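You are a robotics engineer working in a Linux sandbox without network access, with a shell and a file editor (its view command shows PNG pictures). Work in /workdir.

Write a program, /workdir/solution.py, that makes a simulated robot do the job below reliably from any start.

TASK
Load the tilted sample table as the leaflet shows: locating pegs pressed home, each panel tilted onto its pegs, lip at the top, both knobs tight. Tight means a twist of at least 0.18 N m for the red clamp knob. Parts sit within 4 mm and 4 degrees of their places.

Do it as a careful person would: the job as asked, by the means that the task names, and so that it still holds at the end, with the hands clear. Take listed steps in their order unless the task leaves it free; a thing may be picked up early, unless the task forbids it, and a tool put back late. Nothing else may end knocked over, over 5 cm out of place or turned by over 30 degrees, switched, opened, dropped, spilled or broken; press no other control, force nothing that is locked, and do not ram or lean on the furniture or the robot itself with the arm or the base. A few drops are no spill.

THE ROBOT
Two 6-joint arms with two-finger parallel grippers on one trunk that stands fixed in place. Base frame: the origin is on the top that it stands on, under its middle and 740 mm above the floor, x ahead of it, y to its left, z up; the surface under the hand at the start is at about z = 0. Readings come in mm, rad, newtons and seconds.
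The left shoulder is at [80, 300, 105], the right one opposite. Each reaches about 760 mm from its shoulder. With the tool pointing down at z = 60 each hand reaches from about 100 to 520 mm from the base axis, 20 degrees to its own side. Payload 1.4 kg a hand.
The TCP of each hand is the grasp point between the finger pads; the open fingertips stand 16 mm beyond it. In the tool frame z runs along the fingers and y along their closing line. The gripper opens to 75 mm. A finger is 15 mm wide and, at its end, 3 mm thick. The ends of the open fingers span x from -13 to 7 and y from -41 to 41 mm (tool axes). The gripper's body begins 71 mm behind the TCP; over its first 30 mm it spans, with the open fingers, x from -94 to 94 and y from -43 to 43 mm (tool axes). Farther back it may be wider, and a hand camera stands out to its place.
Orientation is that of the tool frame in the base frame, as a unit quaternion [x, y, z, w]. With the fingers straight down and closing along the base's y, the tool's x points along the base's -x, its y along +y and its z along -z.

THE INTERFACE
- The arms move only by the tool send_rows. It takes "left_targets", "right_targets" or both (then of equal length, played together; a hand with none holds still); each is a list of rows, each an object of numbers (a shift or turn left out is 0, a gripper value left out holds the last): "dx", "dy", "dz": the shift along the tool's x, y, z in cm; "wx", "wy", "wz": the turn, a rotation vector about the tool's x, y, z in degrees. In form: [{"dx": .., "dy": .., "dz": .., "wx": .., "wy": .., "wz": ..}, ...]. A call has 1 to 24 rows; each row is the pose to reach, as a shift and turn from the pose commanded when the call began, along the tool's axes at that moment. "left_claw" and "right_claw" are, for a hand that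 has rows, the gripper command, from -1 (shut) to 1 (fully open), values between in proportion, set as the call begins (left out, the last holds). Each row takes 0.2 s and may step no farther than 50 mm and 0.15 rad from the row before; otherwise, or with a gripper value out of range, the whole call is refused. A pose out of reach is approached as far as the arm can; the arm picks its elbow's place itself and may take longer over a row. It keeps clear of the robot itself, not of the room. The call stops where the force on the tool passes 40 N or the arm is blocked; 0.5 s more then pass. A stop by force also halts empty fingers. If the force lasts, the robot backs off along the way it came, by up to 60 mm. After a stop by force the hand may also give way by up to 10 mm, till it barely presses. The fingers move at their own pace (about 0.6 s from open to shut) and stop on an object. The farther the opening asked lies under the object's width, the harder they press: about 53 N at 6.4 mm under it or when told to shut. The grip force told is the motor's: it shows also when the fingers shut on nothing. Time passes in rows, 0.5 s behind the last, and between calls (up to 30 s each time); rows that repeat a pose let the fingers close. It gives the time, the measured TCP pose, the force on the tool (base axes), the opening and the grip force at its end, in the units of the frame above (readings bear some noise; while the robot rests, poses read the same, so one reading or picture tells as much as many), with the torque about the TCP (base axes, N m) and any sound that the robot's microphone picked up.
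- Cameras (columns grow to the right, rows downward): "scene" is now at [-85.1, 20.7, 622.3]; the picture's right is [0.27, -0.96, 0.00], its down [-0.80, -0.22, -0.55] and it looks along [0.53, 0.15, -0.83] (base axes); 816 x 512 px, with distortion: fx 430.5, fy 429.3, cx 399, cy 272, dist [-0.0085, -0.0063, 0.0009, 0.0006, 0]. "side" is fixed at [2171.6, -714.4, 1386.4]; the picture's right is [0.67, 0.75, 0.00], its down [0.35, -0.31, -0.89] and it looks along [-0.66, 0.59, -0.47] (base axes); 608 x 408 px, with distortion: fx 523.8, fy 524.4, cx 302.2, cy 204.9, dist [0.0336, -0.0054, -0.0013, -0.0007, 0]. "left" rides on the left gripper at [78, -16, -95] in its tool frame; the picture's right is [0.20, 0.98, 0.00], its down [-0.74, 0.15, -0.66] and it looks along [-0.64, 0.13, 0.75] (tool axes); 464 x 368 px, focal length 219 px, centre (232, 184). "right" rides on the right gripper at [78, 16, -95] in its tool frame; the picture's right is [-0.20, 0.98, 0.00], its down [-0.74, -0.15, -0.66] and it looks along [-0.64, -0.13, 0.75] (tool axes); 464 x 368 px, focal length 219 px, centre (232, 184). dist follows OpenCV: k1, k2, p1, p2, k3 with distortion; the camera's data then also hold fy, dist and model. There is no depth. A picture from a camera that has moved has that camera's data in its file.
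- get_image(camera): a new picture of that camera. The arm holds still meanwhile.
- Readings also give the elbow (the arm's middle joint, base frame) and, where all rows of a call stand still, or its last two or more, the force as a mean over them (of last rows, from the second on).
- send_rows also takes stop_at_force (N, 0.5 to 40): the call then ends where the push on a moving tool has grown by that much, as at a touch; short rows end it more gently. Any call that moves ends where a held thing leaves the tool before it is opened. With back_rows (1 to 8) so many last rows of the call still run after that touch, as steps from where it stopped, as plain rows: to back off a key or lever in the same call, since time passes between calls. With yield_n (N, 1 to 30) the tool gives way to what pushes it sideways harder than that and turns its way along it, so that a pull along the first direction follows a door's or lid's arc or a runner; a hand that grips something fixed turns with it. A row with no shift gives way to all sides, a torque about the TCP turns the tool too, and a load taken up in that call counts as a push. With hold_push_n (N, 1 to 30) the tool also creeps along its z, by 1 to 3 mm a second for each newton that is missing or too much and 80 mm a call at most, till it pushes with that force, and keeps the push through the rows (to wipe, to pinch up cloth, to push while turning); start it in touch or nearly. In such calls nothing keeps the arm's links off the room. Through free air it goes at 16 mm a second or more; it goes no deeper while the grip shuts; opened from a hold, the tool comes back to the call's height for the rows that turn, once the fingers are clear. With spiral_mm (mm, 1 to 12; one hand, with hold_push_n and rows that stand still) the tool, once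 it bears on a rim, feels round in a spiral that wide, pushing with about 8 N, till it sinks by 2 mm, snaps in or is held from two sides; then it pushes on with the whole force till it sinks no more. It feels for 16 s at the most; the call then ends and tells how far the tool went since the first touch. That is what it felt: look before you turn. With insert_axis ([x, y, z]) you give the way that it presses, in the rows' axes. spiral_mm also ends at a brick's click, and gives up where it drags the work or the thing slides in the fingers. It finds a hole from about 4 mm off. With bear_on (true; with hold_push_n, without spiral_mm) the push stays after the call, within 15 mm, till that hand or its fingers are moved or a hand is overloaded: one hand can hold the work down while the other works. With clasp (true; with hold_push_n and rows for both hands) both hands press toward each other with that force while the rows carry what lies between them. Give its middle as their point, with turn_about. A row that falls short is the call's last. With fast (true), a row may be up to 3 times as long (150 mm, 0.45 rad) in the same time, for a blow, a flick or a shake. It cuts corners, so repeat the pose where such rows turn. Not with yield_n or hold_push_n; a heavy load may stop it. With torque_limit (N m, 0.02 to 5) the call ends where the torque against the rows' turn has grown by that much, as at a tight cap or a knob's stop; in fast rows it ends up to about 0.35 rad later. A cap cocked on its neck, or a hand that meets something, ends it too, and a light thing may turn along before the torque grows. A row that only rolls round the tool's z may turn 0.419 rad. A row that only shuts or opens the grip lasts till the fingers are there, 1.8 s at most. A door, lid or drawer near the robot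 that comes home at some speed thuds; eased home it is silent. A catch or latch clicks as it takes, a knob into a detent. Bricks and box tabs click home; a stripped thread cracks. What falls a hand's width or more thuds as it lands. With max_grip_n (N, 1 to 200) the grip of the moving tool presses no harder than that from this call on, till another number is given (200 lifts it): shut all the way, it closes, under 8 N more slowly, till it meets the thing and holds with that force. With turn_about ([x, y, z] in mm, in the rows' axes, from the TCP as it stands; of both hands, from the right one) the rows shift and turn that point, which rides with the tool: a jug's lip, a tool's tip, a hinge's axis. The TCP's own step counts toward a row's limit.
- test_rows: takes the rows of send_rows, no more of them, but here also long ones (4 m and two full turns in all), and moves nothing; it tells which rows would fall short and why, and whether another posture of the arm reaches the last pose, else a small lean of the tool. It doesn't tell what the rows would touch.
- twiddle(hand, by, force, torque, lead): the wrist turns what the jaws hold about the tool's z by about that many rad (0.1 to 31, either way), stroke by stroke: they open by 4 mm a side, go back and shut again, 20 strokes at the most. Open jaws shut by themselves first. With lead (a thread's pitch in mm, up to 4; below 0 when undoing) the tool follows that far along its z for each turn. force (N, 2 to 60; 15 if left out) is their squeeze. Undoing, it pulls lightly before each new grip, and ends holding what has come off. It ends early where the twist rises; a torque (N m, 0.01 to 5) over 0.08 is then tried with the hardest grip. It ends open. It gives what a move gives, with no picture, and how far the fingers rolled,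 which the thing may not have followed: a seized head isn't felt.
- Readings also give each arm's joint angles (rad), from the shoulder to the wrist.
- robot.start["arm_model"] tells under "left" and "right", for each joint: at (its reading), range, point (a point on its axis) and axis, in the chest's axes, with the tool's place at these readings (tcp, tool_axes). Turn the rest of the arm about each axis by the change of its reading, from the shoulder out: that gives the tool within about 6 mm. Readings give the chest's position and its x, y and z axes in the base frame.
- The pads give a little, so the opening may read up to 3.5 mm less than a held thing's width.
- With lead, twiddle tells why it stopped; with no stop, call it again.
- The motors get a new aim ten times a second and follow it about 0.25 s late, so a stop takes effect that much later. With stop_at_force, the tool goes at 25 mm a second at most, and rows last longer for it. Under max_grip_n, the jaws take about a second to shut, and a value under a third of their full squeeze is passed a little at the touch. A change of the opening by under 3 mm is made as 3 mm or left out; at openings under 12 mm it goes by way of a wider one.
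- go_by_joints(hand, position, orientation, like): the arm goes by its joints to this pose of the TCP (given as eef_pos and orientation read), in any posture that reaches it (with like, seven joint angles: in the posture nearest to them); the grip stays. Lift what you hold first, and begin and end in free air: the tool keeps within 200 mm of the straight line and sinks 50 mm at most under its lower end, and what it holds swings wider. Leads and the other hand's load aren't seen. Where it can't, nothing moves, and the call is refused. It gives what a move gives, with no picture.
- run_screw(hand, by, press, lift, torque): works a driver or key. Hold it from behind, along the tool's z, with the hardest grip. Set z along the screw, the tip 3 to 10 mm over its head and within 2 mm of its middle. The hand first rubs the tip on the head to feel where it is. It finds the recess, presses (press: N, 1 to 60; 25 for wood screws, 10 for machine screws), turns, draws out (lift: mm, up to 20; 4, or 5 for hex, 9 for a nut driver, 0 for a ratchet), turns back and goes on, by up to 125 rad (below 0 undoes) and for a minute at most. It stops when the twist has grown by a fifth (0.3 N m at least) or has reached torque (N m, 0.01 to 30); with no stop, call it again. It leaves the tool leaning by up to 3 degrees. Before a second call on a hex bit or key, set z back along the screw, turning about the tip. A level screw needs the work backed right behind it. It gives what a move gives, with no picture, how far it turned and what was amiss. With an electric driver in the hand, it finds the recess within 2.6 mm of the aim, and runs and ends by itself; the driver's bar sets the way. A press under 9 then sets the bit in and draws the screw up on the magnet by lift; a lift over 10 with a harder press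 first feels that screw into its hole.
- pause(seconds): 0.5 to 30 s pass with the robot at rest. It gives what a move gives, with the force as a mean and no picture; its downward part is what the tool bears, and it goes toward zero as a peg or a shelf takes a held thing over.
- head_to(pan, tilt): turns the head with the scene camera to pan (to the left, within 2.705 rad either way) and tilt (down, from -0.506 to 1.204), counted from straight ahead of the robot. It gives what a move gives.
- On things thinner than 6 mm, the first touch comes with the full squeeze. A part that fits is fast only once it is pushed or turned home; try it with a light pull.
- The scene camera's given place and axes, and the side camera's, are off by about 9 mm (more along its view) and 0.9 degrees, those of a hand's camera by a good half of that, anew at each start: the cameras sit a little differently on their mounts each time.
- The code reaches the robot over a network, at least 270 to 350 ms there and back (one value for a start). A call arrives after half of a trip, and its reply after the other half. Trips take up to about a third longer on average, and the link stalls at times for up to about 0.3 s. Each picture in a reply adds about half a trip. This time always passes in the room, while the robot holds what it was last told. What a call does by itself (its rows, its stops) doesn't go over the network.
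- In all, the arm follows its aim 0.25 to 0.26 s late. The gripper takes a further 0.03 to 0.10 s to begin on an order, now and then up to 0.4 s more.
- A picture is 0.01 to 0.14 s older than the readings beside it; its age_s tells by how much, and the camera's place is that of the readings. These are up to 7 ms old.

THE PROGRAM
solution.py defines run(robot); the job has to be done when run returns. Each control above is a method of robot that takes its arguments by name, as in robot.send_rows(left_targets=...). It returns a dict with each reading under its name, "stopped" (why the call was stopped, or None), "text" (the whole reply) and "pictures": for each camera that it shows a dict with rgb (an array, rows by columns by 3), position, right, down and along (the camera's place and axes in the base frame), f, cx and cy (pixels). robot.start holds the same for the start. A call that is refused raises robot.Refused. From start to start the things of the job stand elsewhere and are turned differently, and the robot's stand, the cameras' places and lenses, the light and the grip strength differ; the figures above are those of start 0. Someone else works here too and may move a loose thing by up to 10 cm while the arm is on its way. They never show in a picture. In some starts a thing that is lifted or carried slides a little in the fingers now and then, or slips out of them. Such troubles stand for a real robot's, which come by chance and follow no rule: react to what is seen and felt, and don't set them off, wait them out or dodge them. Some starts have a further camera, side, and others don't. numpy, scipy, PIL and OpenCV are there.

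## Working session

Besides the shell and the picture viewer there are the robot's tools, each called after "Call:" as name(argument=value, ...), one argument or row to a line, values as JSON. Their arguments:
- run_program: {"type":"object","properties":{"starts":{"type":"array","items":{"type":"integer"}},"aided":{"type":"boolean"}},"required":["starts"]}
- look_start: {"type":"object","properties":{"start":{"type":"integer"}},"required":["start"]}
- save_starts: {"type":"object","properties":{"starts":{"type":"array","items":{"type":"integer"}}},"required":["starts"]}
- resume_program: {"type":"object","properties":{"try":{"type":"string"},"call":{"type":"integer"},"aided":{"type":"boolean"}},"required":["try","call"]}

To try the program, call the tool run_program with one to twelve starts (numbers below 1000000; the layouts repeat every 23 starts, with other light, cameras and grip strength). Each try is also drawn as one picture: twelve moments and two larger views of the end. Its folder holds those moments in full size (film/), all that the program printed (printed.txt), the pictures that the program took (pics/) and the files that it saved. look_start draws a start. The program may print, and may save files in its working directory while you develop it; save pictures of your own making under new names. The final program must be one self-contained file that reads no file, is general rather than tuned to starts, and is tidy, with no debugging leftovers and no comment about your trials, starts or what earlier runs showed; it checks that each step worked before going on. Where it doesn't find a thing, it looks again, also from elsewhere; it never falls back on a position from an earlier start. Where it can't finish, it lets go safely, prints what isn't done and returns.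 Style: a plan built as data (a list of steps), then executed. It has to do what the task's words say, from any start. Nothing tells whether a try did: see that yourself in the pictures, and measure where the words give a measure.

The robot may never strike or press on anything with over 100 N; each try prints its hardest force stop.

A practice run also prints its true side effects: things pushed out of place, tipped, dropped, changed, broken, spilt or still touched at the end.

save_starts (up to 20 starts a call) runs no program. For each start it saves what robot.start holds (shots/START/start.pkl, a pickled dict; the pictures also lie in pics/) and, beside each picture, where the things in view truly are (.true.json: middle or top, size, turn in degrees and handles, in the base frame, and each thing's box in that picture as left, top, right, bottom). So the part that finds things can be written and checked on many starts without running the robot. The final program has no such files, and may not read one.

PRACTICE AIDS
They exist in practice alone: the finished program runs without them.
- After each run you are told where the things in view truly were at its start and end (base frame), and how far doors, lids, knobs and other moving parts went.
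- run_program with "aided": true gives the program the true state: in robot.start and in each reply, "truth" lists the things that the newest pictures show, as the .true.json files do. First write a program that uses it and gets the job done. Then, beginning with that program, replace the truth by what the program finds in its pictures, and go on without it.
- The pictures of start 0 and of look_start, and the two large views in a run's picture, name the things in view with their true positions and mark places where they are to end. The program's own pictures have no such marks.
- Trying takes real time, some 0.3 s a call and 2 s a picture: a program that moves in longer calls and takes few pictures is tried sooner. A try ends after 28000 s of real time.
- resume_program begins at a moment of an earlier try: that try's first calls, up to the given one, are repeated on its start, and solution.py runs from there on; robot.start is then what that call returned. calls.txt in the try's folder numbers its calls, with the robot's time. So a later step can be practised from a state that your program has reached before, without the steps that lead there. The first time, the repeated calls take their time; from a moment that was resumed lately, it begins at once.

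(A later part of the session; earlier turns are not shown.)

```bash
cd /workdir && cat src/c_camera.py src/d_table.py
```

```text
# ---------------------------------------------------------------- the hand cameras

MOUNT_DOUBT = np.array([4.5, 4.5, 4.5, 0.007, 0.007, 0.007])


def camera_pose(picture):
    u, _, v = np.linalg.svd(np.c_[picture['right'], picture['down'], picture['along']])
    return frame(u @ v, picture['position'])


def finger_outline(side, opening):
    """Points around one finger, in the tool frame."""
    profile = [(6, 16, 3), (-6, 16, 3), (8, 10, 4), (10, -45, 25), (10, -60, 27), (-55, -35, 20), (-92, -50, 25)]
    return np.array([(x, side * (opening / 2 + out), z) for x, z, thick in profile for out in (0, thick)])


@dataclass
class Edges:
    """Points on the outlines of a thing, each with the way its edge runs.

    Seen from the camera the thing lies to the left of that way. The contrast is
    1 where it is darker than what lies beside it, -1 where brighter, 0 where unknown.
    """
    points: np.ndarray
    runs: np.ndarray
    contrast: np.ndarray

    @staticmethod
    def join(parts):
        return Edges(*(np.concatenate([getattr(part, name) for part in parts])
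                       for name in ('points', 'runs', 'contrast')))

    @staticmethod
    def line(start, end, count, contrast=0):
        start, end = np.asarray(start, float), np.asarray(end, float)
        share = 0.08 + 0.84 * (np.arange(count)[:, None] + 0.5) / count
        return Edges(start + share * (end - start), np.tile(unit(end - start), (count, 1)), np.full(count, contrast))

    @staticmethod
    def rings(centres, radius, count, contrast=0):
        rim = circle(1, count=count)
        points = (np.asarray(centres, float)[:, None] + radius * rim).reshape(-1, 3)
        return Edges(points, np.tile(np.cross([0, 0, 1], rim), (len(centres), 1)), np.full(len(points), contrast))

    def only(self, keep):
        return Edges(self.points[keep], self.runs[keep], self.contrast[keep])


def finger_edges(eye):
    """The outline of the fully open fingers."""
    lines = [([-43, 0, -38], [-10, 0, 10], 14), ([4.4, 0.2, 16], [4.4, 1.2, 16], 2),
             ([7.1, 2, 14], [8.3, 6.3, -15.2], 8), ([8.3, 6.3, -15.2], [9.4, 21.8, -55], 12)]
    return Edges.join([Edges.line(*((np.array([start, end]) + [0, FULL_OPENING / 2, 0]) * [1, side, 1])[::-side], count, 1)
                       for side in (-1, 1) for start, end, count in lines])


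@dataclass
class Fit:
    """A pose found from edges, how well they fix it, and how many of them agree."""
    pose: np.ndarray
    information: np.ndarray
    agreeing: int
    share: float
    support: float = 0.0    # the agreeing edges, counted by their strength


class View:
    """One picture of a hand camera."""

    def __init__(self, arm):
        picture = arm.cell.robot.get_image(camera=arm.hand)['pictures'][arm.hand]
        self.arm, self.heading, self.opening = arm, arm.heading, arm.width()
        self.rgb = cv2.GaussianBlur(np.asarray(picture['rgb'], np.float32), (0, 0), 0.6)
        self.focal, self.centre = picture['f'], np.array([picture['cx'], picture['cy']])
        self.read = solve_joints(arm.hand, camera_pose(picture) @ inv(arm.told_mount))
        self.free = np.ones(self.rgb.shape[:2], np.uint8)
        for side in (-1, 1):
            self.cover(carry(self.tool(), finger_outline(side, self.opening)), 3 if arm.seen_tcp is not None else 6 if arm.sightings else 20)
        self.cover(carry(self.tool(), corners([-94, -60, -72], [9, 60, -58])), 6)

    def tool(self):
        return self.arm.pose(self.read + self.arm.misreading(self.read, self.heading))

    def camera(self):
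        return self.tool() @ self.arm.mount

    def flatten(self, seen):
        return seen[..., :2] / np.maximum(seen[..., 2:], 1) * self.focal + self.centre

    def project(self, points):
        return self.flatten(carry(inv(self.camera()), points))

    def rays(self, pixels):
        pixels = (np.asarray(pixels, float) - self.centre) / self.focal
        return np.concatenate([pixels, np.ones_like(pixels[..., :1])], -1) @ self.camera()[:3, :3].T

    def on_level(self, pixels, height):
        """Where the rays through pixels meet a level plane."""
        eye, rays = place(self.camera()), self.rays(pixels)
        return eye + rays * (height - eye[Z]) / np.minimum(rays[..., Z:], -1e-3)

    def silhouette(self, points, margin=0):
        """The mask of the convex body around points."""
        seen = carry(inv(self.camera()), points)
        mask = np.zeros(self.free.shape, np.uint8)
        if (seen[:, Z] > 5).sum() > 2:
            hull = cv2.convexHull(np.round(self.flatten(seen[seen[:, Z] > 5])).astype(np.int32))
            cv2.fillConvexPoly(mask, hull, 1)
            if margin:
                cv2.polylines(mask, [hull], True, 1, 2 * margin)
        return mask

    def cover(self, points, margin=3):
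        self.free = self.free & (1 - self.silhouette(points, margin))

    def hide(self, thing, outer):
        """Leave out what a thing fills, whose pose is given in an outer frame."""
        for part in BOXES[thing.kind]:
            self.cover(carry(outer @ thing.pose, corners(*part)), 2)

    def sample(self, image, pixels):
        return cv2.remap(image, pixels[..., 0].astype(np.float32), pixels[..., 1].astype(np.float32),
                         cv2.INTER_LINEAR, borderMode=cv2.BORDER_REPLICATE)

    def shows(self, pixels, free=None):
        free = self.free if free is None else free
        inside = np.all((pixels > 3) & (pixels < np.array(free.shape[::-1]) - 4), -1)
        column, row = np.moveaxis(np.where(inside[..., None], pixels, 0).astype(int), -1, 0)
        return inside & (free[row, column] > 0)

    def seek_edges(self, image, pixels, normals, contrast, reach):
        """Along each normal, the offset of the likeliest edge and its strength."""
        steps = np.arange(-reach - 1.5, reach + 1.6, 0.5)
        profile = np.atleast_3d(self.sample(image, pixels[:, None] + normals[:, None] * steps[:, None]))
        slope = (profile[:, 4:] + profile[:, 3:-1] - profile[:, 1:-3] - profile[:, :-4]) / 3
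        steps, grey = steps[2:-2], slope.mean(-1)
        any_change = np.sqrt((slope ** 2).mean(-1) + 2 * ((slope - grey[..., None]) ** 2).mean(-1))
        strength = np.where(contrast[:, None] == 0, any_change, grey * contrast[:, None])
        peak = (strength[:, 1:-1] >= strength[:, 2:]) & (strength[:, 1:-1] >= strength[:, :-2])
        merit = np.sqrt(np.maximum(strength, 0)) * np.exp(-0.5 * (steps / reach) ** 2)
        best, each = np.argmax(merit[:, 1:-1] * peak, 1) + 1, np.arange(len(pixels))
        before, at, after = (strength[each, best + k] for k in (-1, 0, 1))
        offset = steps[best] + 0.5 * np.clip(0.5 * (before - after) / np.minimum(before - 2 * at + after, -1e-3), -0.5, 0.5)
        return offset, np.where(peak[each, best - 1], at, 0)

    def fit(self, edges_of, pose, doubt, reaches=(6, 4, 3, 2, 2), image=None, free=None):
        """Move a pose, as far as its doubt allows, till the thing's edges lie on those in the picture."""
        image = self.rgb if image is None else image
        camera = self.camera()
        first = seen = inv(camera) @ pose
        prior = np.diag(1 / np.asarray(doubt, float) ** 2)
        for reach in reaches:
            edges = edges_of(place(inv(seen)))
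            points = carry(seen, edges.points)
            edges = edges.only((points[:, Z] > 20) & self.shows(self.flatten(points), free))
            if len(edges.points) < 6:
                return Fit(pose, np.zeros((6, 6)), 0, 0.0)
            pixels = self.flatten(carry(seen, edges.points))
            runs = unit(self.flatten(carry(seen, edges.points + 0.1 * edges.runs)) - pixels)
            normals = np.c_[-runs[:, 1], runs[:, 0]]
            offset, strength = self.seek_edges(image, pixels, normals, edges.contrast, reach)
            found = pixels + normals * offset[:, None]
            for _ in range(4):
                points = carry(seen, edges.points)
                misfit = ((found - self.flatten(points)) * normals).sum(-1)
                slope = np.c_[normals, -(normals * points[:, :2]).sum(-1) / points[:, Z]] * self.focal / points[:, Z:]
                slope = slope @ seen[:3, :3]
                slope = np.c_[slope, np.cross(edges.points, slope)]
                weight = (strength > 3) * np.clip(strength / 15, 0, 1) / (1 + (misfit / (0.25 * reach)) ** 2)
                information = slope.T @ (slope * weight[:, None])
                pull = slope.T @ (weight * misfit) - prior @ to_vector(inv(first) @ seen)
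                seen = seen @ from_vector(np.linalg.solve(information + prior, pull))
        agree = (strength > 3) & (np.abs(misfit) < 1)
        return Fit(camera @ seen, information, int(agree.sum()), float(agree.mean()),
                   float((np.clip(strength / 12, 0, 1) / (1 + (misfit / 0.6) ** 2)).sum()))


def viewpoint(arm, points, distance, toward, roll=None, aside=(0.0, 0.0), gap=30):
    """A free posture from which the camera sees the points, about along a direction."""
    points = np.atleast_2d(points)
    yaw, pitch, rolls, far = grid(np.arange(-180, 180, 15) * DEG, np.arange(0, 75, 7) * DEG,
                                  np.arange(-180, 180, 15) * DEG, distance * np.array([0.85, 1, 1.15]))
    tools = pointing(yaw, pitch, rolls)
    cameras = tools @ arm.mount
    sight = cameras[:, :3, :3] @ unit(np.array([aside[0], aside[1] - 0.45, 1]))
    astray = np.arccos(np.clip(sight @ unit(np.asarray(toward, float)), -1, 1))
    tools[:, :3, 3] = points.mean(0) - sight * far[:, None] - place(cameras)
    joints = arm.solve(tools)
    seen = carry(inv(tools @ arm.mount), points)
    across, down = np.moveaxis(seen[..., :2] / np.maximum(seen[..., 2:], 1), -1, 0)
    shown = (np.abs(across) < 0.97) & (down > -0.78) & (down < np.maximum(-0.15, 0.8 * np.abs(across) - 0.45))
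    cost = (4 * astray + 3 * np.abs(np.log(far / distance)) - 5 * shown.mean(-1) + 0.3 * np.abs(joints[:, 4] - np.pi / 2)
            + 0.15 * norm((joints - arm.joints()) * JOINT_COST, axis=-1) + 0.03 / np.maximum(arm.leeway(joints), 0.05))
    if roll is not None:
        cost += 1.2 * np.abs(joints[:, 5] - roll)
    return first_free(arm, joints, cost, gap)


def first_free(arm, joints, cost, gap, **options):
    """The cheapest of the postures that is within reach and keeps the gap."""
    order = np.flatnonzero(arm.leeway(joints) > 0.05)
    order = order[np.argsort(cost[order])]
    for start in range(0, min(len(order), 1200), 40):
        batch = joints[order[start:start + 40]]
        free = arm.clearance(batch, **options) >= gap
        if free.any():
            return batch[free.argmax()]
    raise Setback(f'no free posture for the {arm.hand} arm')


# ---------------------------------------------------------------- the sample table
# Its frame lies on the plate, in the middle of the row of holes: x runs along the row
# to the robot's right, y up the slope, z out of the plate.

TILT = 47.3 * DEG
ROW_HEIGHT = 63.0
SLOT_PITCH = 126.0
HOLES = np.array([-156.8, -94.9, -31, 31, 94.9, 156.8])
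HOLE_RADIUS = 3.85
RAILS = SLOT_PITCH * np.array([-1.5, -0.5, 0.5, 1.5])
RAIL_SPANS = ((17.7, 60.2), (119.8, 158.0))
RAIL_FOOT, RAIL_TOP, RAIL_HEIGHT = 5.5, 3.9, 5.5
PLATE = np.array([[-196.4, -18.1], [196.4, 176.2]])
STUDS = np.array([[-SLOT_PITCH / 2, 90], [SLOT_PITCH / 2, 90]])
STUD_RADIUS, STUD = 4.0, 10.0


def table_pose(x, y, yaw):
    return shift(x, y, ROW_HEIGHT) @ turn(Z, yaw - np.pi / 2) @ turn(X, TILT)


def table_edges(eye):
    parts = [Edges.rings(np.c_[HOLES, 0 * HOLES, 0 * HOLES], HOLE_RADIUS, 12, 1)]
    (left, low), (right, high) = PLATE
    outline = [(left, low, 0), (right, low, 0), (right, high, 0), (left, high, 0)]
    parts += [Edges.line(outline[k], outline[(k + 1) % 4], count) for k, count in enumerate((40, 16, 30, 16))]
    for x, (low, high) in itertools.product(RAILS, RAIL_SPANS):
        base, top = (np.array([(x - half, low, z), (x + half, low, z), (x + half, high, z), (x - half, high, z)])
                     for half, z in ((RAIL_FOOT, 0), (RAIL_TOP, RAIL_HEIGHT)))
        for k, count in enumerate((2, 6, 2, 6)):
            following = (k + 1) % 4
            flank_shows = np.cross(base[following] - base[k], top[k] - base[k]) @ (eye - base[k]) > 0
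            rim = base if flank_shows and count == 6 else top
            parts.append(Edges.line(rim[k], rim[following], count, -1))
    return Edges.join(parts)


def table_marks():
    """The holes, then the middles of the rails."""
    return np.array([(x, 0, 0) for x in HOLES] + [(x, np.mean(span), 0) for x in RAILS for span in RAIL_SPANS])


def spot_table(view, guess, reach):
    """A rough pose of the bare table, from the pattern of its dark holes and bright rails."""
    cell = 1.5
    xs, ys = np.arange(-410 - reach[0], 410 + reach[0], cell), np.arange(-70 - reach[1], 240 + reach[1], cell)
    pixels = view.project(carry(guess, np.dstack([*np.meshgrid(xs, ys), np.ones((len(ys), len(xs)))])))
    shown = view.shows(pixels)
    grey = cv2.GaussianBlur(np.log(view.sample(view.rgb.mean(-1), pixels) + 12), (0, 0), 1)
    closed = [cv2.morphologyEx(grey, cv2.MORPH_CLOSE, np.ones(shape)) for shape in ((1, 11), (11, 1))]
    holes = np.clip((np.minimum(*closed) - grey) / 0.5, 0, 1)
    rails = np.clip(cv2.blur(cv2.morphologyEx(grey, cv2.MORPH_TOPHAT, np.ones((1, 15))), (3, 17)) / 0.3, 0, 1)
    holes, rails = (cv2.GaussianBlur(cv2.dilate(marks * shown, np.ones((5, 5))), (0, 0), 1.5) for marks in (holes, rails))
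    bare = cv2.blur(-(is_bench(view.sample(view.rgb, pixels)) & shown).astype(np.float32), (9, 9))
    points = table_marks()
    marks = [(rails if y else holes, x, y) for x, y, _ in points]
    against = [(bare, x, y) for x in np.linspace(-170, 170, 5) for y in (10, 90)]
    against += [(-0.5 * rails, side * 2.5 * SLOT_PITCH, np.mean(span)) for side in (-1, 1) for span in RAIL_SPANS]
    columns, rows = (int(2 * span / cell) - 4 for span in reach)
    best = (-np.inf, None)
    sizes = 1 + np.linspace(-1, 1, 11) * (0.05 + reach[1] / 600)
    for angle, size, taller in zip(*grid(np.arange(-9, 9.1, 1.5) * DEG, sizes, [0.92, 0.96, 1, 1.04, 1.08])):
        warp, score = turn(Z, angle)[:2, :2] @ np.diag([size, size * taller]), 0
        for image, x, y in marks + against:
            column, row = np.round((warp @ [x, y] - reach - [xs[0], ys[0]]) / cell).astype(int)
            score = score + image[row:row + rows, column:column + columns]
        row, column = np.unravel_index(score.argmax(), score.shape)
        if score[row, column] > best[0]:
            best = (score[row, column], warp, np.array([column, row]) * cell - reach)
    found = view.project(carry(guess, np.c_[points[:, :2] @ best[1].T + best[2], points[:, 2]]))
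    inward = inv(view.camera()) @ guess @ shift(*best[2])
    step = least_squares(lambda step: np.r_[(view.flatten(carry(inward @ from_vector(step), points)) - found).ravel(),
                                            step[:3] / 50, step[3:] / 0.05],
                         np.zeros(6), x_scale=[1, 1, 1, 0.005, 0.005, 0.005]).x
    return view.camera() @ inward @ from_vector(step)


def is_bench(rgb):
    red, green, blue = np.moveaxis(rgb + 4, -1, 0)
    return (green ** 2 > 1.27 * red * blue) & (green > 1.08 * red) & (green > blue)


@dataclass
class Sighting:
    """The table as a camera saw it, with the readings of the moment."""
    read: np.ndarray
    heading: np.ndarray
    seen: np.ndarray
    weights: np.ndarray

    @staticmethod
    def of(view, fit):
        seen = inv(view.camera()) @ fit.pose
        scatter = inv(fit.information / 3 + np.diag([1e-4] * 3 + [1] * 3))
        lever = np.eye(6)
        lever[:3, 3:] = np.cross(np.eye(3), place(inv(seen)))
        scatter += lever @ np.diag([0.25] * 3 + [0.0012] * 3) ** 2 @ lever.T
        return Sighting(view.read, view.heading, seen, np.linalg.cholesky(inv(scatter)).T)


def calibrate(cell, afresh=False):
    """Fit the table's place and the errors of the arms and their cameras to all sightings; gives the misfits."""
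    arms = [arm for arm in cell.arms if arm.sightings]
    scale = np.r_[ERROR_DOUBT.ravel(), STAND_DOUBT, MOUNT_DOUBT]

    def adopt(values):
        cell.table_place = values[:3] * [100, 100, 0.1]
        for arm, own in zip(arms, values[3:].reshape(len(arms), -1) * scale):
            arm.errors = USUAL_ERRORS + own[:18].reshape(3, 6)
            arm.stand = USUAL_STAND + own[18:24]
            arm.mount = arm.told_mount @ from_vector(own[24:])

    def misfits(arm):
        read, heading, seen, weights = (np.array([getattr(each, name) for each in arm.sightings])
                                        for name in ('read', 'heading', 'seen', 'weights'))
        off = inv(arm.pose(read + arm.misreading(read, heading)) @ arm.mount @ seen) @ cell.table()
        off = np.c_[place(off), Rotation.from_matrix(off[:, :3, :3]).as_rotvec()]
        return np.einsum('nij,nj->ni', weights, off)

    def residuals(values):
        adopt(values)
        tamed = [off / (1 + (off ** 2).sum(-1, keepdims=True) / 60) ** 0.4 for off in map(misfits, arms)]
        fingers = [carry(arm.mount, arm.seen_tcp) / [0.25, 0.15, 0.3] for arm in arms if arm.seen_tcp is not None]
        return np.concatenate([np.concatenate(tamed).ravel(), *fingers, values[2:]])

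    present = np.concatenate([np.r_[(arm.errors - USUAL_ERRORS).ravel(), arm.stand - USUAL_STAND,
                                    to_vector(inv(arm.told_mount) @ arm.mount)] / scale for arm in arms])
    starts = [np.r_[cell.table_place / [100, 100, 0.1], share * present] for share in ((1, 0) if afresh else (1,))]
    adopt(min((least_squares(residuals, start, max_nfev=25) for start in starts), key=lambda result: result.cost).x)
    return {arm: norm(misfits(arm), axis=-1) for arm in arms}
```

```bash
cd /workdir && cat src/d_things.py src/e_cell.py
```

```text
# ---------------------------------------------------------------- the loose things
# A panel's frame lies on the middle of its sheet, with y toward the lip; the block's on the
# middle of its top. A peg's lies under its head and a knob's under its flange, with z up the axis.

PANEL = np.array([55.0, 75.0])
SHEET, LIP, REST_HEIGHT = 2.0, 20.0, 30.0
PANEL_HOLES = np.c_[tuple(grid(np.arange(-2, 3) * 16.0, np.arange(-3, 4) * 16.0, [0.0]))]
BLOCK, BLOCK_HEIGHT = np.array([78.0, 50.0]), 20.0
BLOCK_HOLES = np.c_[tuple(grid([-52.0, 0, 52], [-27.0, 27], [0.0]))]
HEAD_RADIUS, TOP_RADIUS, HEAD, PIN_RADIUS, PIN = 10.0, 8.0, 24.0, 3.5, 14.0
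CAP_RADIUS, CAP_FOOT, KNOB, FLANGE_RADIUS = 15.0, 11.0, 26.0, 20.0
LEAFLET_LEAN = 25 * DEG
PANELS = ('gold', 'black', 'silver')
HEAD_BODY = np.vstack([circle(HEAD_RADIUS), circle(HEAD_RADIUS, HEAD - 6), circle(TOP_RADIUS, HEAD)])
PIN_BODY = np.vstack([circle(PIN_RADIUS, 0, 8), circle(PIN_RADIUS, -PIN, 8)])
CAP_BODY = np.vstack([circle(CAP_RADIUS, CAP_FOOT), circle(CAP_RADIUS, KNOB - 1), circle(CAP_RADIUS - 1, KNOB)])
FLAT_DOUBT = [20, 20, 5, 0.02, 0.02, 0.2]
BOXES = {'peg': [([-10, -10, 0], [10, 10, HEAD]), ([-4, -4, -PIN], [4, 4, 0])],
         'knob': [([-14, -14, 0], [14, 14, KNOB]), ([-19, -19, 0], [19, 19, 4])],
         'block': [([*-BLOCK, -BLOCK_HEIGHT], [*BLOCK, 0])],
         **{name: [([*-PANEL, -SHEET], [*PANEL, 0]), ([-PANEL[X], PANEL[Y] - SHEET, 0], [*PANEL, LIP])] for name in PANELS}}
BALLS = {'peg': np.vstack([balls([0, 0, 7], [0, 0, 17], 11, 2), balls([0, 0, -3], [0, 0, -11], 4, 2)]),
         'knob': np.vstack([[0, 0, 16, 16], np.c_[circle(17, 3, 10), np.full(10, 4)]]),
         'panel': np.vstack([balls([-52, y, z], [52, y, z], 3, 9)
                             for y, z in [(y, -1) for y in np.linspace(-72, 72, 11)] + [(74, 17)]])}
REST_BOX = ([-45, -55, -SHEET - REST_HEIGHT], [45, 55, -SHEET])


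@dataclass(eq=False)
class Thing:
    kind: str
    pose: np.ndarray
    seen_from: float = np.inf

    def extent(self):
        return np.vstack([corners(*part) for part in BOXES[self.kind]])

    def body(self):
        return carry(self.pose, self.extent())

    def balls(self):
        own = BALLS.get(self.kind, BALLS['panel'])
        return np.c_[carry(self.pose, own[:, :3]), own[:, 3]]

    def middle(self):
        return carry(self.pose, [0, 0, {'peg': HEAD / 2, 'knob': KNOB - 8}.get(self.kind, 0)])

    def upright(self):
        return self.pose[Z, Z] > 0.7


def contour(body, contrast=0, count=48):
    """The edges of a convex body, as a function of the eye's place."""
    def edges(eye):
        back = unit(eye - body.mean(0))
        across = unit(np.cross(back, [0.3, 0.5, 0.8]))
        rays = body - eye
        flat = rays @ np.c_[across, np.cross(back, across)] / -(rays @ back)[:, None]
        ring = cv2.convexHull(flat.astype(np.float32), returnPoints=False).ravel()
        ring = np.r_[ring, ring[0]]
        along = np.r_[0, np.cumsum(norm(np.diff(flat[ring], axis=0), axis=-1))]
        at = (np.arange(count) + 0.5) * along[-1] / count
        points = np.c_[tuple(np.interp(at, along, column) for column in body[ring].T)]
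        return Edges(points, unit(np.diff(body[ring], axis=0))[np.searchsorted(along, at) - 1], np.full(count, contrast))
    return edges


def head_edges(eye):
    """The outline of a peg's head, and the near rim of the end that faces the eye."""
    z, radius = (HEAD, TOP_RADIUS) if eye[Z] > HEAD / 2 else (0, HEAD_RADIUS)
    rim = Edges.rings([[0, 0, z]], radius, 24)
    return Edges.join([contour(HEAD_BODY)(eye), rim.only(rim.points[:, :2] @ unit(eye[:2]) > 2)])


def panel_outline(eye):
    (x, y), inner = PANEL, PANEL[Y] - SHEET
    top, low = (y if eye[Z] > LIP else inner), (0 if eye[Y] > -y else -SHEET)
    parts = [Edges.line([-x, -y, low], [x, -y, low], 20)]
    for side in (-1, 1):
        z = -SHEET if side * eye[X] > x else 0
        parts += [Edges.line([side * x, -y, z], [side * x, inner, z], 24), Edges.line([side * x, y, 0], [side * x, y, LIP], 4)]
    parts.append(Edges.line([x, top, LIP], [-x, top, LIP], 20))
    foot_y, foot_z = (inner, 0) if eye[Y] < y else (y, -SHEET)
    return Edges.join(parts + [Edges.line([x, foot_y, foot_z], [-x, foot_y, foot_z], 14)])


def panel_edges(eye):
    return Edges.join([panel_outline(eye), Edges.rings(PANEL_HOLES, 4.0, 8)])


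block_outline = contour(corners(*BOXES['block'][0]), 0, 100)


def block_edges(eye):
    return Edges.join([block_outline(eye), Edges.rings(BLOCK_HOLES, 4.0, 8, 1)])


def colours(view):
    """Masks of the bench and of what is dark, pale, gold or red against it."""
    bench = is_bench(view.rgb)
    sample = view.rgb[bench & (view.free > 0)]
    shade = np.median(sample, 0) if len(sample) > 500 else np.array([80.0, 125, 95])
    red, green, blue = np.moveaxis(view.rgb + 3, -1, 0)
    is_red = (red > 1.6 * green) & (red > 1.35 * blue) & (blue > 0.62 * green) & (red > 0.7 * shade[0])
    gold = (green > 1.45 * blue) & (red > 1.05 * green) & ~is_red
    plain = ~(bench | gold | is_red)
    return {'bench': bench, 'gold': gold, 'knob': is_red,
            'black': ~bench & (green < 0.75 * shade[1]) & ~is_red, 'silver': plain & (red > 1.35 * shade[0])}


def spot_slab(view, mask, free, height, half):
    """Level poses at which a rectangle fills the mask, the best first."""
    cell, eye = 3.0, place(view.camera())
    xs, ys = (eye[axis] + np.arange(-420, 420, cell) for axis in (X, Y))
    pixels = view.project(np.dstack([*np.meshgrid(xs, ys), np.full((len(ys), len(xs)), height)]))
    shown = view.shows(pixels, free) & (view.rays(pixels)[..., Z] < 0)
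    votes = (2 * view.sample(mask.astype(np.float32), pixels) - 1) * shown
    offsets = np.dstack(np.meshgrid(*[np.arange(-37, 38) * cell] * 2))
    scores, yaws = [], np.arange(0, np.pi, 5 * DEG)
    for yaw in yaws:
        beyond = (np.abs(offsets @ turn(Z, yaw)[:2, :2]) - half).max(-1)
        inside, around = beyond < -1, (beyond > 3) & (beyond < 16)
        scores.append(cv2.filter2D(votes.astype(np.float32), -1, 0.65 * inside / inside.sum() - 0.35 * around / around.sum(),
                                   borderType=cv2.BORDER_CONSTANT))
    best, which = np.max(scores, 0), np.argmax(scores, 0)
    for _ in range(3):
        row, column = np.unravel_index(best.argmax(), best.shape)
        if best[row, column] < 0.4:
            return
        yield shift(xs[column], ys[row], height) @ turn(Z, yaws[which[row, column]])
        cv2.circle(best, (int(column), int(row)), 25, -1, -1)


def fit_panel(view, pose, free, doubt=FLAT_DOUBT):
    """Fit a panel, minding that its holes also match when taken a row off."""
    best = view.fit(panel_edges, pose, doubt, (7, 5, 3, 2), free=free)
    for _ in range(3):
        steps = circle(16, count=4) if best.share > 0.6 else circle(8, count=6)
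        rivals = [view.fit(panel_edges, best.pose @ shift(*step), doubt, (5, 3, 2), free=free) for step in steps]
        rival = max(rivals, key=lambda fit: fit.support)
        if rival.support <= best.support + 2:
            break
        best = rival
    return view.fit(panel_edges, best.pose, doubt, (2, 2), free=free)


def panel_guesses(view, kind, masks, free):
    """Where a panel was last seen, then where its colour shows, on a rest or on the bench."""
    yield from (panel.pose for panel in view.arm.cell.loose(kind))
    for height in (REST_HEIGHT + SHEET, SHEET):
        for pose in spot_slab(view, masks[kind], free, height, PANEL):
            yield view.fit(panel_outline, pose @ turn(Z, np.pi * (pose[X, Y] < 0)), [20, 20, 1, 0.005, 0.005, 0.1],
                           (8, 5), free=free).pose


def find_panel(view, kind, masks, free):
    for guess in panel_guesses(view, kind, masks, free):
        fit = fit_panel(view, guess, free)
        turned = view.fit(panel_edges, fit.pose @ turn(Z, np.pi), FLAT_DOUBT, (2, 2), free=free)
        fit = turned if turned.support > fit.support + 8 else fit
        if fit.agreeing > 140 and fit.share > 0.65 and abs(fit.pose[Z, 3] - guess[Z, 3]) < 14:
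            return [Thing(kind, fit.pose)]
    return []


def blotches(view, block, free):
    """The share of a block's top, away from its holes and what may stand in them, that is not of one colour."""
    top = view.silhouette(carry(block, corners([-70, -42, 0], [70, 42, 0]))) & free
    for hole in BLOCK_HOLES:
        top &= 1 - view.silhouette(carry(block, HEAD_BODY + hole), 3)
    if top.sum() < 200:
        return 1.0
    plain = np.median(view.rgb[top > 0], 0)
    return np.mean(norm(view.rgb[top > 0] - plain, axis=-1) > 0.35 * norm(plain))


def find_block(view, masks, free):
    for pose in spot_slab(view, masks['black'], free, BLOCK_HEIGHT, BLOCK):
        rough = view.fit(block_outline, pose, [20, 20, 2, 0.01, 0.01, 0.2], (8, 5, 3), free=free)
        fit = view.fit(block_edges, rough.pose, FLAT_DOUBT, (4, 3, 2, 2), free=free)
        if fit.agreeing > 50 and fit.share > 0.55 and blotches(view, fit.pose, free) < 0.05:
            return [Thing('block', fit.pose)]
    return []


def round_blobs(view, mask, free, height, radius):
    """The middles of the patches of a mask that are as thick as a round thing on the bench would be."""
    mask = cv2.morphologyEx(mask.astype(np.uint8), cv2.MORPH_CLOSE, np.ones((3, 3))) & free
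    depth = cv2.GaussianBlur(cv2.distanceTransform(mask, cv2.DIST_L2, 5), (0, 0), 1.5)
    rows, columns = np.nonzero((depth > 2.5) & (depth == cv2.dilate(depth, np.ones((7, 7)))))
    found = []
    for pixel in sorted(zip(columns, rows), key=lambda pixel: -depth[pixel[::-1]]):
        point = view.on_level(pixel, height)
        distance = carry(inv(view.camera()), point)[Z]
        size = (depth[pixel[::-1]] + 1) * distance / view.focal / radius
        if distance < 480 and 0.6 < size < 1.6 and all(norm(point - other) > 1.7 * radius for _, other in found):
            found.append((np.array(pixel, float), point))
    return found


def overlap(view, body, mask, free):
    """How well a body's silhouette fits a mask: 1 where it is filled and nothing lies around it."""
    inside, around = view.silhouette(body), view.silhouette(body, 4)
    around = (around - inside) & free
    return (mask[(inside & free) > 0].sum() / max(inside.sum(), 1)
            - mask[around > 0].sum() / max(around.sum(), 1))


def stands_out(view, body, ground, free):
    """Whether most of what lies around a body is ground."""
    around = (view.silhouette(body, 12) - view.silhouette(body, 4)) & free
    return ground[around > 0].sum() > 0.5 * around.sum()


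def find_knobs(view, masks, free):
    redness = view.rgb[..., 0] - view.rgb[..., 1]
    knobs = []
    for _, point in round_blobs(view, masks['knob'], free, KNOB - 8, CAP_RADIUS):
        fit = view.fit(contour(CAP_BODY, -1), shift(*point[:2]), [20, 20, 2, 1e-3, 1e-3, 1e-3], image=redness, free=free)
        cap = carry(fit.pose, np.vstack([CAP_BODY, circle(FLANGE_RADIUS)]))
        if (fit.agreeing > 26 and overlap(view, carry(fit.pose, CAP_BODY), masks['knob'], free) > 0.55
                and stands_out(view, cap, masks['bench'] | masks['black'], free)):
            knobs.append(Thing('knob', fit.pose))
    return knobs


def lying(point, heading):
    """A peg on its side, with the middle of its head at a point and the head toward a heading."""
    return shift(*point) @ turn(Z, heading) @ turn(Y, np.pi / 2) @ shift(z=-HEAD / 2)


def fit_lying_peg(view, point, masks, free):
    """Fit a lying peg's head at all headings, then tell by the pin which way round it lies."""
    def fit_from(pose):
        return view.fit(contour(HEAD_BODY, -1), pose, [2, 20, 20, 0.3, 1e-3, 1e-3], image=view.rgb[..., 0], free=free)

    def best_of(poses):
        return max(map(fit_from, poses), key=lambda fit: fit.support)

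    rough = best_of(lying(point, heading) for heading in np.arange(0, np.pi, 20 * DEG)).pose
    fits = [best_of(pose @ shift(z=[0, -5, 5])) for pose in (rough, rough @ shift(z=HEAD) @ turn(X, np.pi))]
    return max(fits, key=lambda fit: pin_evidence(view, fit.pose, masks) + 0.5 * fit.share)


def find_pegs(view, masks, free, block):
    pale, pegs = masks['silver'], []
    holes = [] if block is None else carry(block.pose, BLOCK_HOLES)
    for pixel, point in round_blobs(view, pale, free, HEAD_RADIUS, HEAD_RADIUS):
        raised = view.on_level(pixel, BLOCK_HEIGHT + HEAD / 2)
        if any(norm((raised - hole)[:2]) < 16 for hole in holes):
            fit = view.fit(contour(HEAD_BODY, -1), shift(*raised[:2], BLOCK_HEIGHT), [20, 20, 2, 1e-3, 1e-3, 1e-3],
                           image=view.rgb[..., 0], free=free)
        else:
            fit = fit_lying_peg(view, point, masks, free)
        peg = Thing('peg', fit.pose)
        head = carry(fit.pose, HEAD_BODY)
        if (fit.agreeing > 28 and overlap(view, head, pale, free) > 0.45
                and stands_out(view, head, masks['black'] | masks['bench'] if peg.upright() else masks['bench'], free)
                and all(norm(peg.middle() - other.middle()) > 15 for other in pegs)):
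            pegs.append(peg)
    return pegs


def pin_evidence(view, pose, masks):
    """The share of the pin's place that differs from the bench, where the head does not hide it."""
    shown = view.silhouette(carry(pose, PIN_BODY)) & (1 - view.silhouette(carry(pose, HEAD_BODY), 1))
    around = view.silhouette(carry(pose, PIN_BODY), 5) & (1 - view.silhouette(carry(pose, HEAD_BODY), 2)) & (1 - shown)
    if not shown.any() or not around.any():
        return 0.3
    difference = norm(view.rgb[shown > 0] - np.median(view.rgb[around > 0], 0), axis=-1)
    return (np.clip(difference / 50, 0, 1).sum() + 0.3 * 6) / (shown.sum() + 6)


def find_leaflet(view, free):
    """How far ahead the foot of the leaflet's board lies, where the view shows it."""
    xs, ys = np.arange(480, 760, 4.0), np.arange(240, 600, 6.0)
    pixels = view.project(np.dstack([*np.meshgrid(xs, ys), np.zeros((len(ys), len(xs)))]))
    masks, shown = colours(view), view.shows(pixels, free)
    pale, bench = (((view.sample(masks[name].astype(np.float32), pixels) > 0.5) & shown) for name in ('silver', 'bench'))
    edge = pale[:, 3:-1] & pale[:, 4:] & bench[:, :-4]
    feet = xs[2 + edge.argmax(1)[edge.any(1)]]
    if len(feet) >= 8 and norm(place(view.camera())[:2] - [np.median(feet), 420]) < 350:
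        return float(np.percentile(feet, 10))


def uncovered(view, but=None):
    """The part of a view that the fixtures do not fill."""
    free = view.free.copy()
    for name, (inward, half) in view.arm.cell.fixtures():
        if name != but:
            free &= 1 - view.silhouette(carry(inv(inward), corners(-half, half)), 3)
    return free


def find_things(view, free):
    """All that lies on the bench in the free part of a view."""
    cell, masks = view.arm.cell, colours(view)
    found = [thing for kind in PANELS if kind not in cell.loaded for thing in find_panel(view, kind, masks, free)]
    rest = free.copy()
    for thing in found:
        rest &= 1 - view.silhouette(thing.body(), 2)
    found += find_block(view, masks, rest & (1 - cv2.dilate(masks['silver'].astype(np.uint8), np.ones((3, 3)))))
    knobs = find_knobs(view, masks, rest)
    for knob in knobs:
        rest &= 1 - view.silhouette(carry(knob.pose, np.vstack([CAP_BODY, circle(FLANGE_RADIUS, 2)])), 1)
    block = next((thing for thing in found + cell.things if thing.kind == 'block'), None)
    return found + knobs + find_pegs(view, masks, rest, block)


# ---------------------------------------------------------------- the work cell

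class Cell:
    """The robot and all that it knows of its bench."""

    def __init__(self, robot):
        self.robot, self.reading = robot, robot.start
        self.chance = np.random.default_rng(0)
        self.left, self.right = self.arms = [Arm(self, hand) for hand in ('left', 'right')]
        self.table_place = None    # x, y and yaw
        self.leaflet_front = None
        self.things = []           # what lies loose on the bench
        self.rests = {}            # the pose of each panel where it lay on its rest
        self.loaded = {}           # what is on the table, with its pose there
        self.lost_at = (300, 0)    # where a thing last went missing
        self.snaps = 0             # how often a peg has been heard to snap home

    def call(self, control, **arguments):
        self.reading = getattr(self.robot, control)(**arguments)
        self.snaps += 'snap' in self.reading.get('heard', '')
        return self.reading

    def other(self, arm):
        return self.right if arm is self.left else self.left

    def table(self):
        return table_pose(*self.table_place)

    def fixtures(self):
        yield 'mast', box(np.eye(4), [-170, -62, 0], [2, 62, 800])
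        for arm in self.arms:
            yield arm.hand, box(shift(*foot(arm.hand)), [-50, -50, 0], [50, 50, 110])
        if self.table_place is not None:
            yield 'table', box(self.table(), [*PLATE[0], -12], [*PLATE[1], 6])
            level = self.table() @ turn(X, -TILT)
            for side in (-1, 1):
                yield 'table', box(level, [side * 169 - 26, -12, -ROW_HEIGHT], [side * 169 + 26, 150, 8 - ROW_HEIGHT])
                yield 'table', box(self.table(), [side * 169 - 10, 0, -60], [side * 169 + 10, 150, 0])
        if self.leaflet_front is not None:
            yield 'leaflet', box(shift(self.leaflet_front) @ turn(Y, LEAFLET_LEAN), [0, 190, 0], [100, 820, 300])
        for name, thing in self.loaded.items():
            for part in BOXES[thing.kind]:
                yield name, box(self.table() @ thing.pose, *part)

    def obstacles(self):
        yield from self.fixtures()
        yield 'foot', box(np.eye(4), [-43, -43, 0], [43, 43, 61])
        for arm in self.arms:
            yield 'foot', box(shift(*foot(arm.hand)), [-60, -121, 0], [60, 121, 14])
        for pose in self.rests.values():
            yield 'rest', box(pose, *REST_BOX)
        for thing in self.things:
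            for part in BOXES[thing.kind]:
                yield thing, box(thing.pose, *part)

    def loose(self, kind):
        return [thing for thing in self.things if thing.kind == kind]


def park(arm):
    """Bring an arm up and aside, out of the other's way."""
    posture = np.array([-0.7, -0.55, 1.75, 1.15, np.pi / 2, 0])
    if np.abs(arm.joints() - posture).max() > 0.1:
        arm.go(posture)


def sight_table(cell, view, reaches):
    """Find the table in a view, seeking ever farther from its supposed place, and learn from it where it shows well."""
    for reach in reaches:
        guess = cell.table() if reach is None else spot_table(view, cell.table(), np.array(reach))
        fit = view.fit(table_edges, guess, [30] * 3 + [0.1] * 3, (8, 6, 4, 3, 2, 2))
        if fit.agreeing >= 70 and fit.share >= 0.7:
            view.arm.sightings.append(Sighting.of(view, fit))
            calibrate(cell)
            return


def sight_fingers(views):
    """Find the fingers in the mean of several views, in which all else is blurred."""
    view = views[-1]
    fit = view.fit(finger_edges, view.tool(), [4, 4, 4, 0.01, 0.01, 0.01], (10, 7, 5, 3, 2, 2),
                   np.mean([each.rgb for each in views], 0), np.ones_like(view.free))
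    print('fingers', fit.agreeing, to_vector(inv(view.tool()) @ fit.pose)[:3].round(1))
    if fit.share > 0.8:
        view.arm.seen_tcp = place(inv(view.camera()) @ fit.pose)


TABLE_VIEWS = [  # distance, bearing and dip of the line of sight, roll of the wrist, place in the picture
    (330, 0, 50, None, (0, 0)), (240, -25, 55, -80, (0.1, 0)), (200, 10, 35, -30, (-0.2, 0)),
    (270, -35, 30, 0, (0.3, -0.1)), (210, 0, 65, 30, (0, 0)), (250, 10, 45, 85, (0, -0.1)),
    (190, -30, 40, 60, (0, 0.1)), (300, -10, 55, 10, (-0.2, 0))]


def line_of_sight(bearing, dip):
    return np.array([np.cos(bearing) * np.cos(dip), np.sin(bearing) * np.cos(dip), -np.sin(dip)])


def study_table(cell, hand):
    """Look at the table from many sides, to learn its place and the arm's errors."""
    arm, views = getattr(cell, hand), []
    park(cell.other(arm))
    if not any(each.sightings for each in cell.arms):
        cell.table_place = np.array([350.0, 100, 0])
        arm.go(viewpoint(arm, carry(cell.table(), table_marks() * [1.5, 1, 1]), 420, line_of_sight(0, 50 * DEG)))
        sight_table(cell, View(arm), [(170, 70)])
    for distance, bearing, dip, roll, aside in TABLE_VIEWS:
        marks = table_marks()
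        marks = marks[SIDE[hand] * marks[:, X] > 130 - 1.1 * distance]
        toward = line_of_sight(-SIDE[hand] * bearing * DEG, dip * DEG)
        arm.go(viewpoint(arm, carry(cell.table(), marks), distance, toward, roll and roll * DEG, aside), FULL_OPENING)
        views.append(View(arm))
        sight_table(cell, views[-1], [None, (20, 20), (50, 50)] if len(arm.sightings) > 2 else [(50, 50), (170, 70)])
    sight_fingers(views)
    misfits = calibrate(cell, afresh=True)[arm] if arm.sightings else np.array([])
    print('misfits', misfits.round(1), cell.table_place)
    if (misfits < 4).sum() < 6:
        raise Setback(f'the views of the {hand} camera do not agree')


def look(arm):
    """Take a picture, bring what is known of the loose things up to date and give those seen."""
    cell, view = arm.cell, View(arm)
    cell.leaflet_front = find_leaflet(view, uncovered(view, 'leaflet')) or cell.leaflet_front
    free = uncovered(view)
    found = find_things(view, free)
    eye, seen = place(view.camera()), []
    for new in found:
        new.seen_from = norm(new.middle() - eye)
        same = [old for old in cell.loose(new.kind) if old not in seen and
                (new.kind not in ('peg', 'knob') or norm(old.middle() - new.middle()) < 18)]
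        old = min(same, key=lambda old: norm(old.middle() - new.middle()), default=None)
        if old is None:
            cell.things.append(new)
        elif new.seen_from < max(old.seen_from, 260) or norm(old.middle() - new.middle()) > 12:
            old.pose, old.seen_from = new.pose, new.seen_from
        seen.append(old or new)
        if new.kind in PANELS and new.pose[Z, 3] > REST_HEIGHT / 2:
            cell.rests[new.kind] = seen[-1].pose
    pale, bench = colours(view)['silver'], is_bench(view.rgb)
    for old in cell.things[:]:
        pixel = view.project(old.middle())
        if old not in seen and norm(old.middle() - eye) < 400 and view.shows(pixel, free):
            column, row = pixel.astype(int)
            patch = (~pale if old.kind == 'peg' else bench)[row - 3:row + 4, column - 3:column + 4]
            if patch.mean() > 0.7:
                cell.things.remove(old)
                cell.lost_at = old.middle()[:2]
    return seen


def look_at(arm, point, distance=290, swing=0.0):
    """Look down at a point on the bench."""
    park(arm.cell.other(arm))
    bearing = np.arctan2(*(point - foot(arm.hand))[1::-1]) + swing
    arm.go(viewpoint(arm, point, distance, line_of_sight(bearing, 66 * DEG)), FULL_OPENING)
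    return look(arm)


SURVEY = {'left': [(200, 200), (220, 380), (140, 470), (430, 450), (520, 400)],
          'right': [(130, -90), (280, -20), (280, -220), (230, -400), (430, -400), (450, -190), (580, -150), (600, -370)]}


def survey(cell, hand):
    """Look over an arm's side of the bench."""
    for x, y in SURVEY[hand]:
        look_at(getattr(cell, hand), np.array([x, y, 15.0]))


STOCK = {'block': 1, 'peg': 6, 'knob': 2, **dict.fromkeys(PANELS, 1)}


def missing(cell, kinds=STOCK):
    """The kinds of which fewer are accounted for than the job has."""
    known = cell.things + list(cell.loaded.values()) + [arm.held for arm in cell.arms if arm.held]
    return [kind for kind in kinds if sum(thing.kind == kind for thing in known) < STOCK[kind]]


def search(cell, found, looks=None):
    """Look over the bench, outward from where a thing went missing and from two sides, till found() holds."""
    spots = np.c_[tuple(grid(np.arange(130, 700, 130.0), np.arange(-520, 600, 130.0)))]
    spots = np.vstack([cell.lost_at, spots[np.argsort(norm(spots - cell.lost_at, axis=-1))]])
    for (swing, distance), (x, y) in itertools.product(((0.5, 290), (-0.8, 240)), spots[:looks]):
        if found():
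            return
        try:
            look_at(cell.left if y > 60 else cell.right, np.array([x, y, 15.0]), distance, swing)
        except Setback:
            continue


def take_stock(cell):
    """Search on for whatever the survey has not shown."""
    search(cell, lambda: not missing(cell))


def fetchable(cell, kind):
    """The loose things of a kind, after a search for any that has gone missing."""
    search(cell, lambda: not missing(cell, [kind]), 4)
    search(cell, lambda: cell.loose(kind))
    if not cell.loose(kind):
        raise Setback(f'no {kind} is to be found')
    return cell.loose(kind)
```

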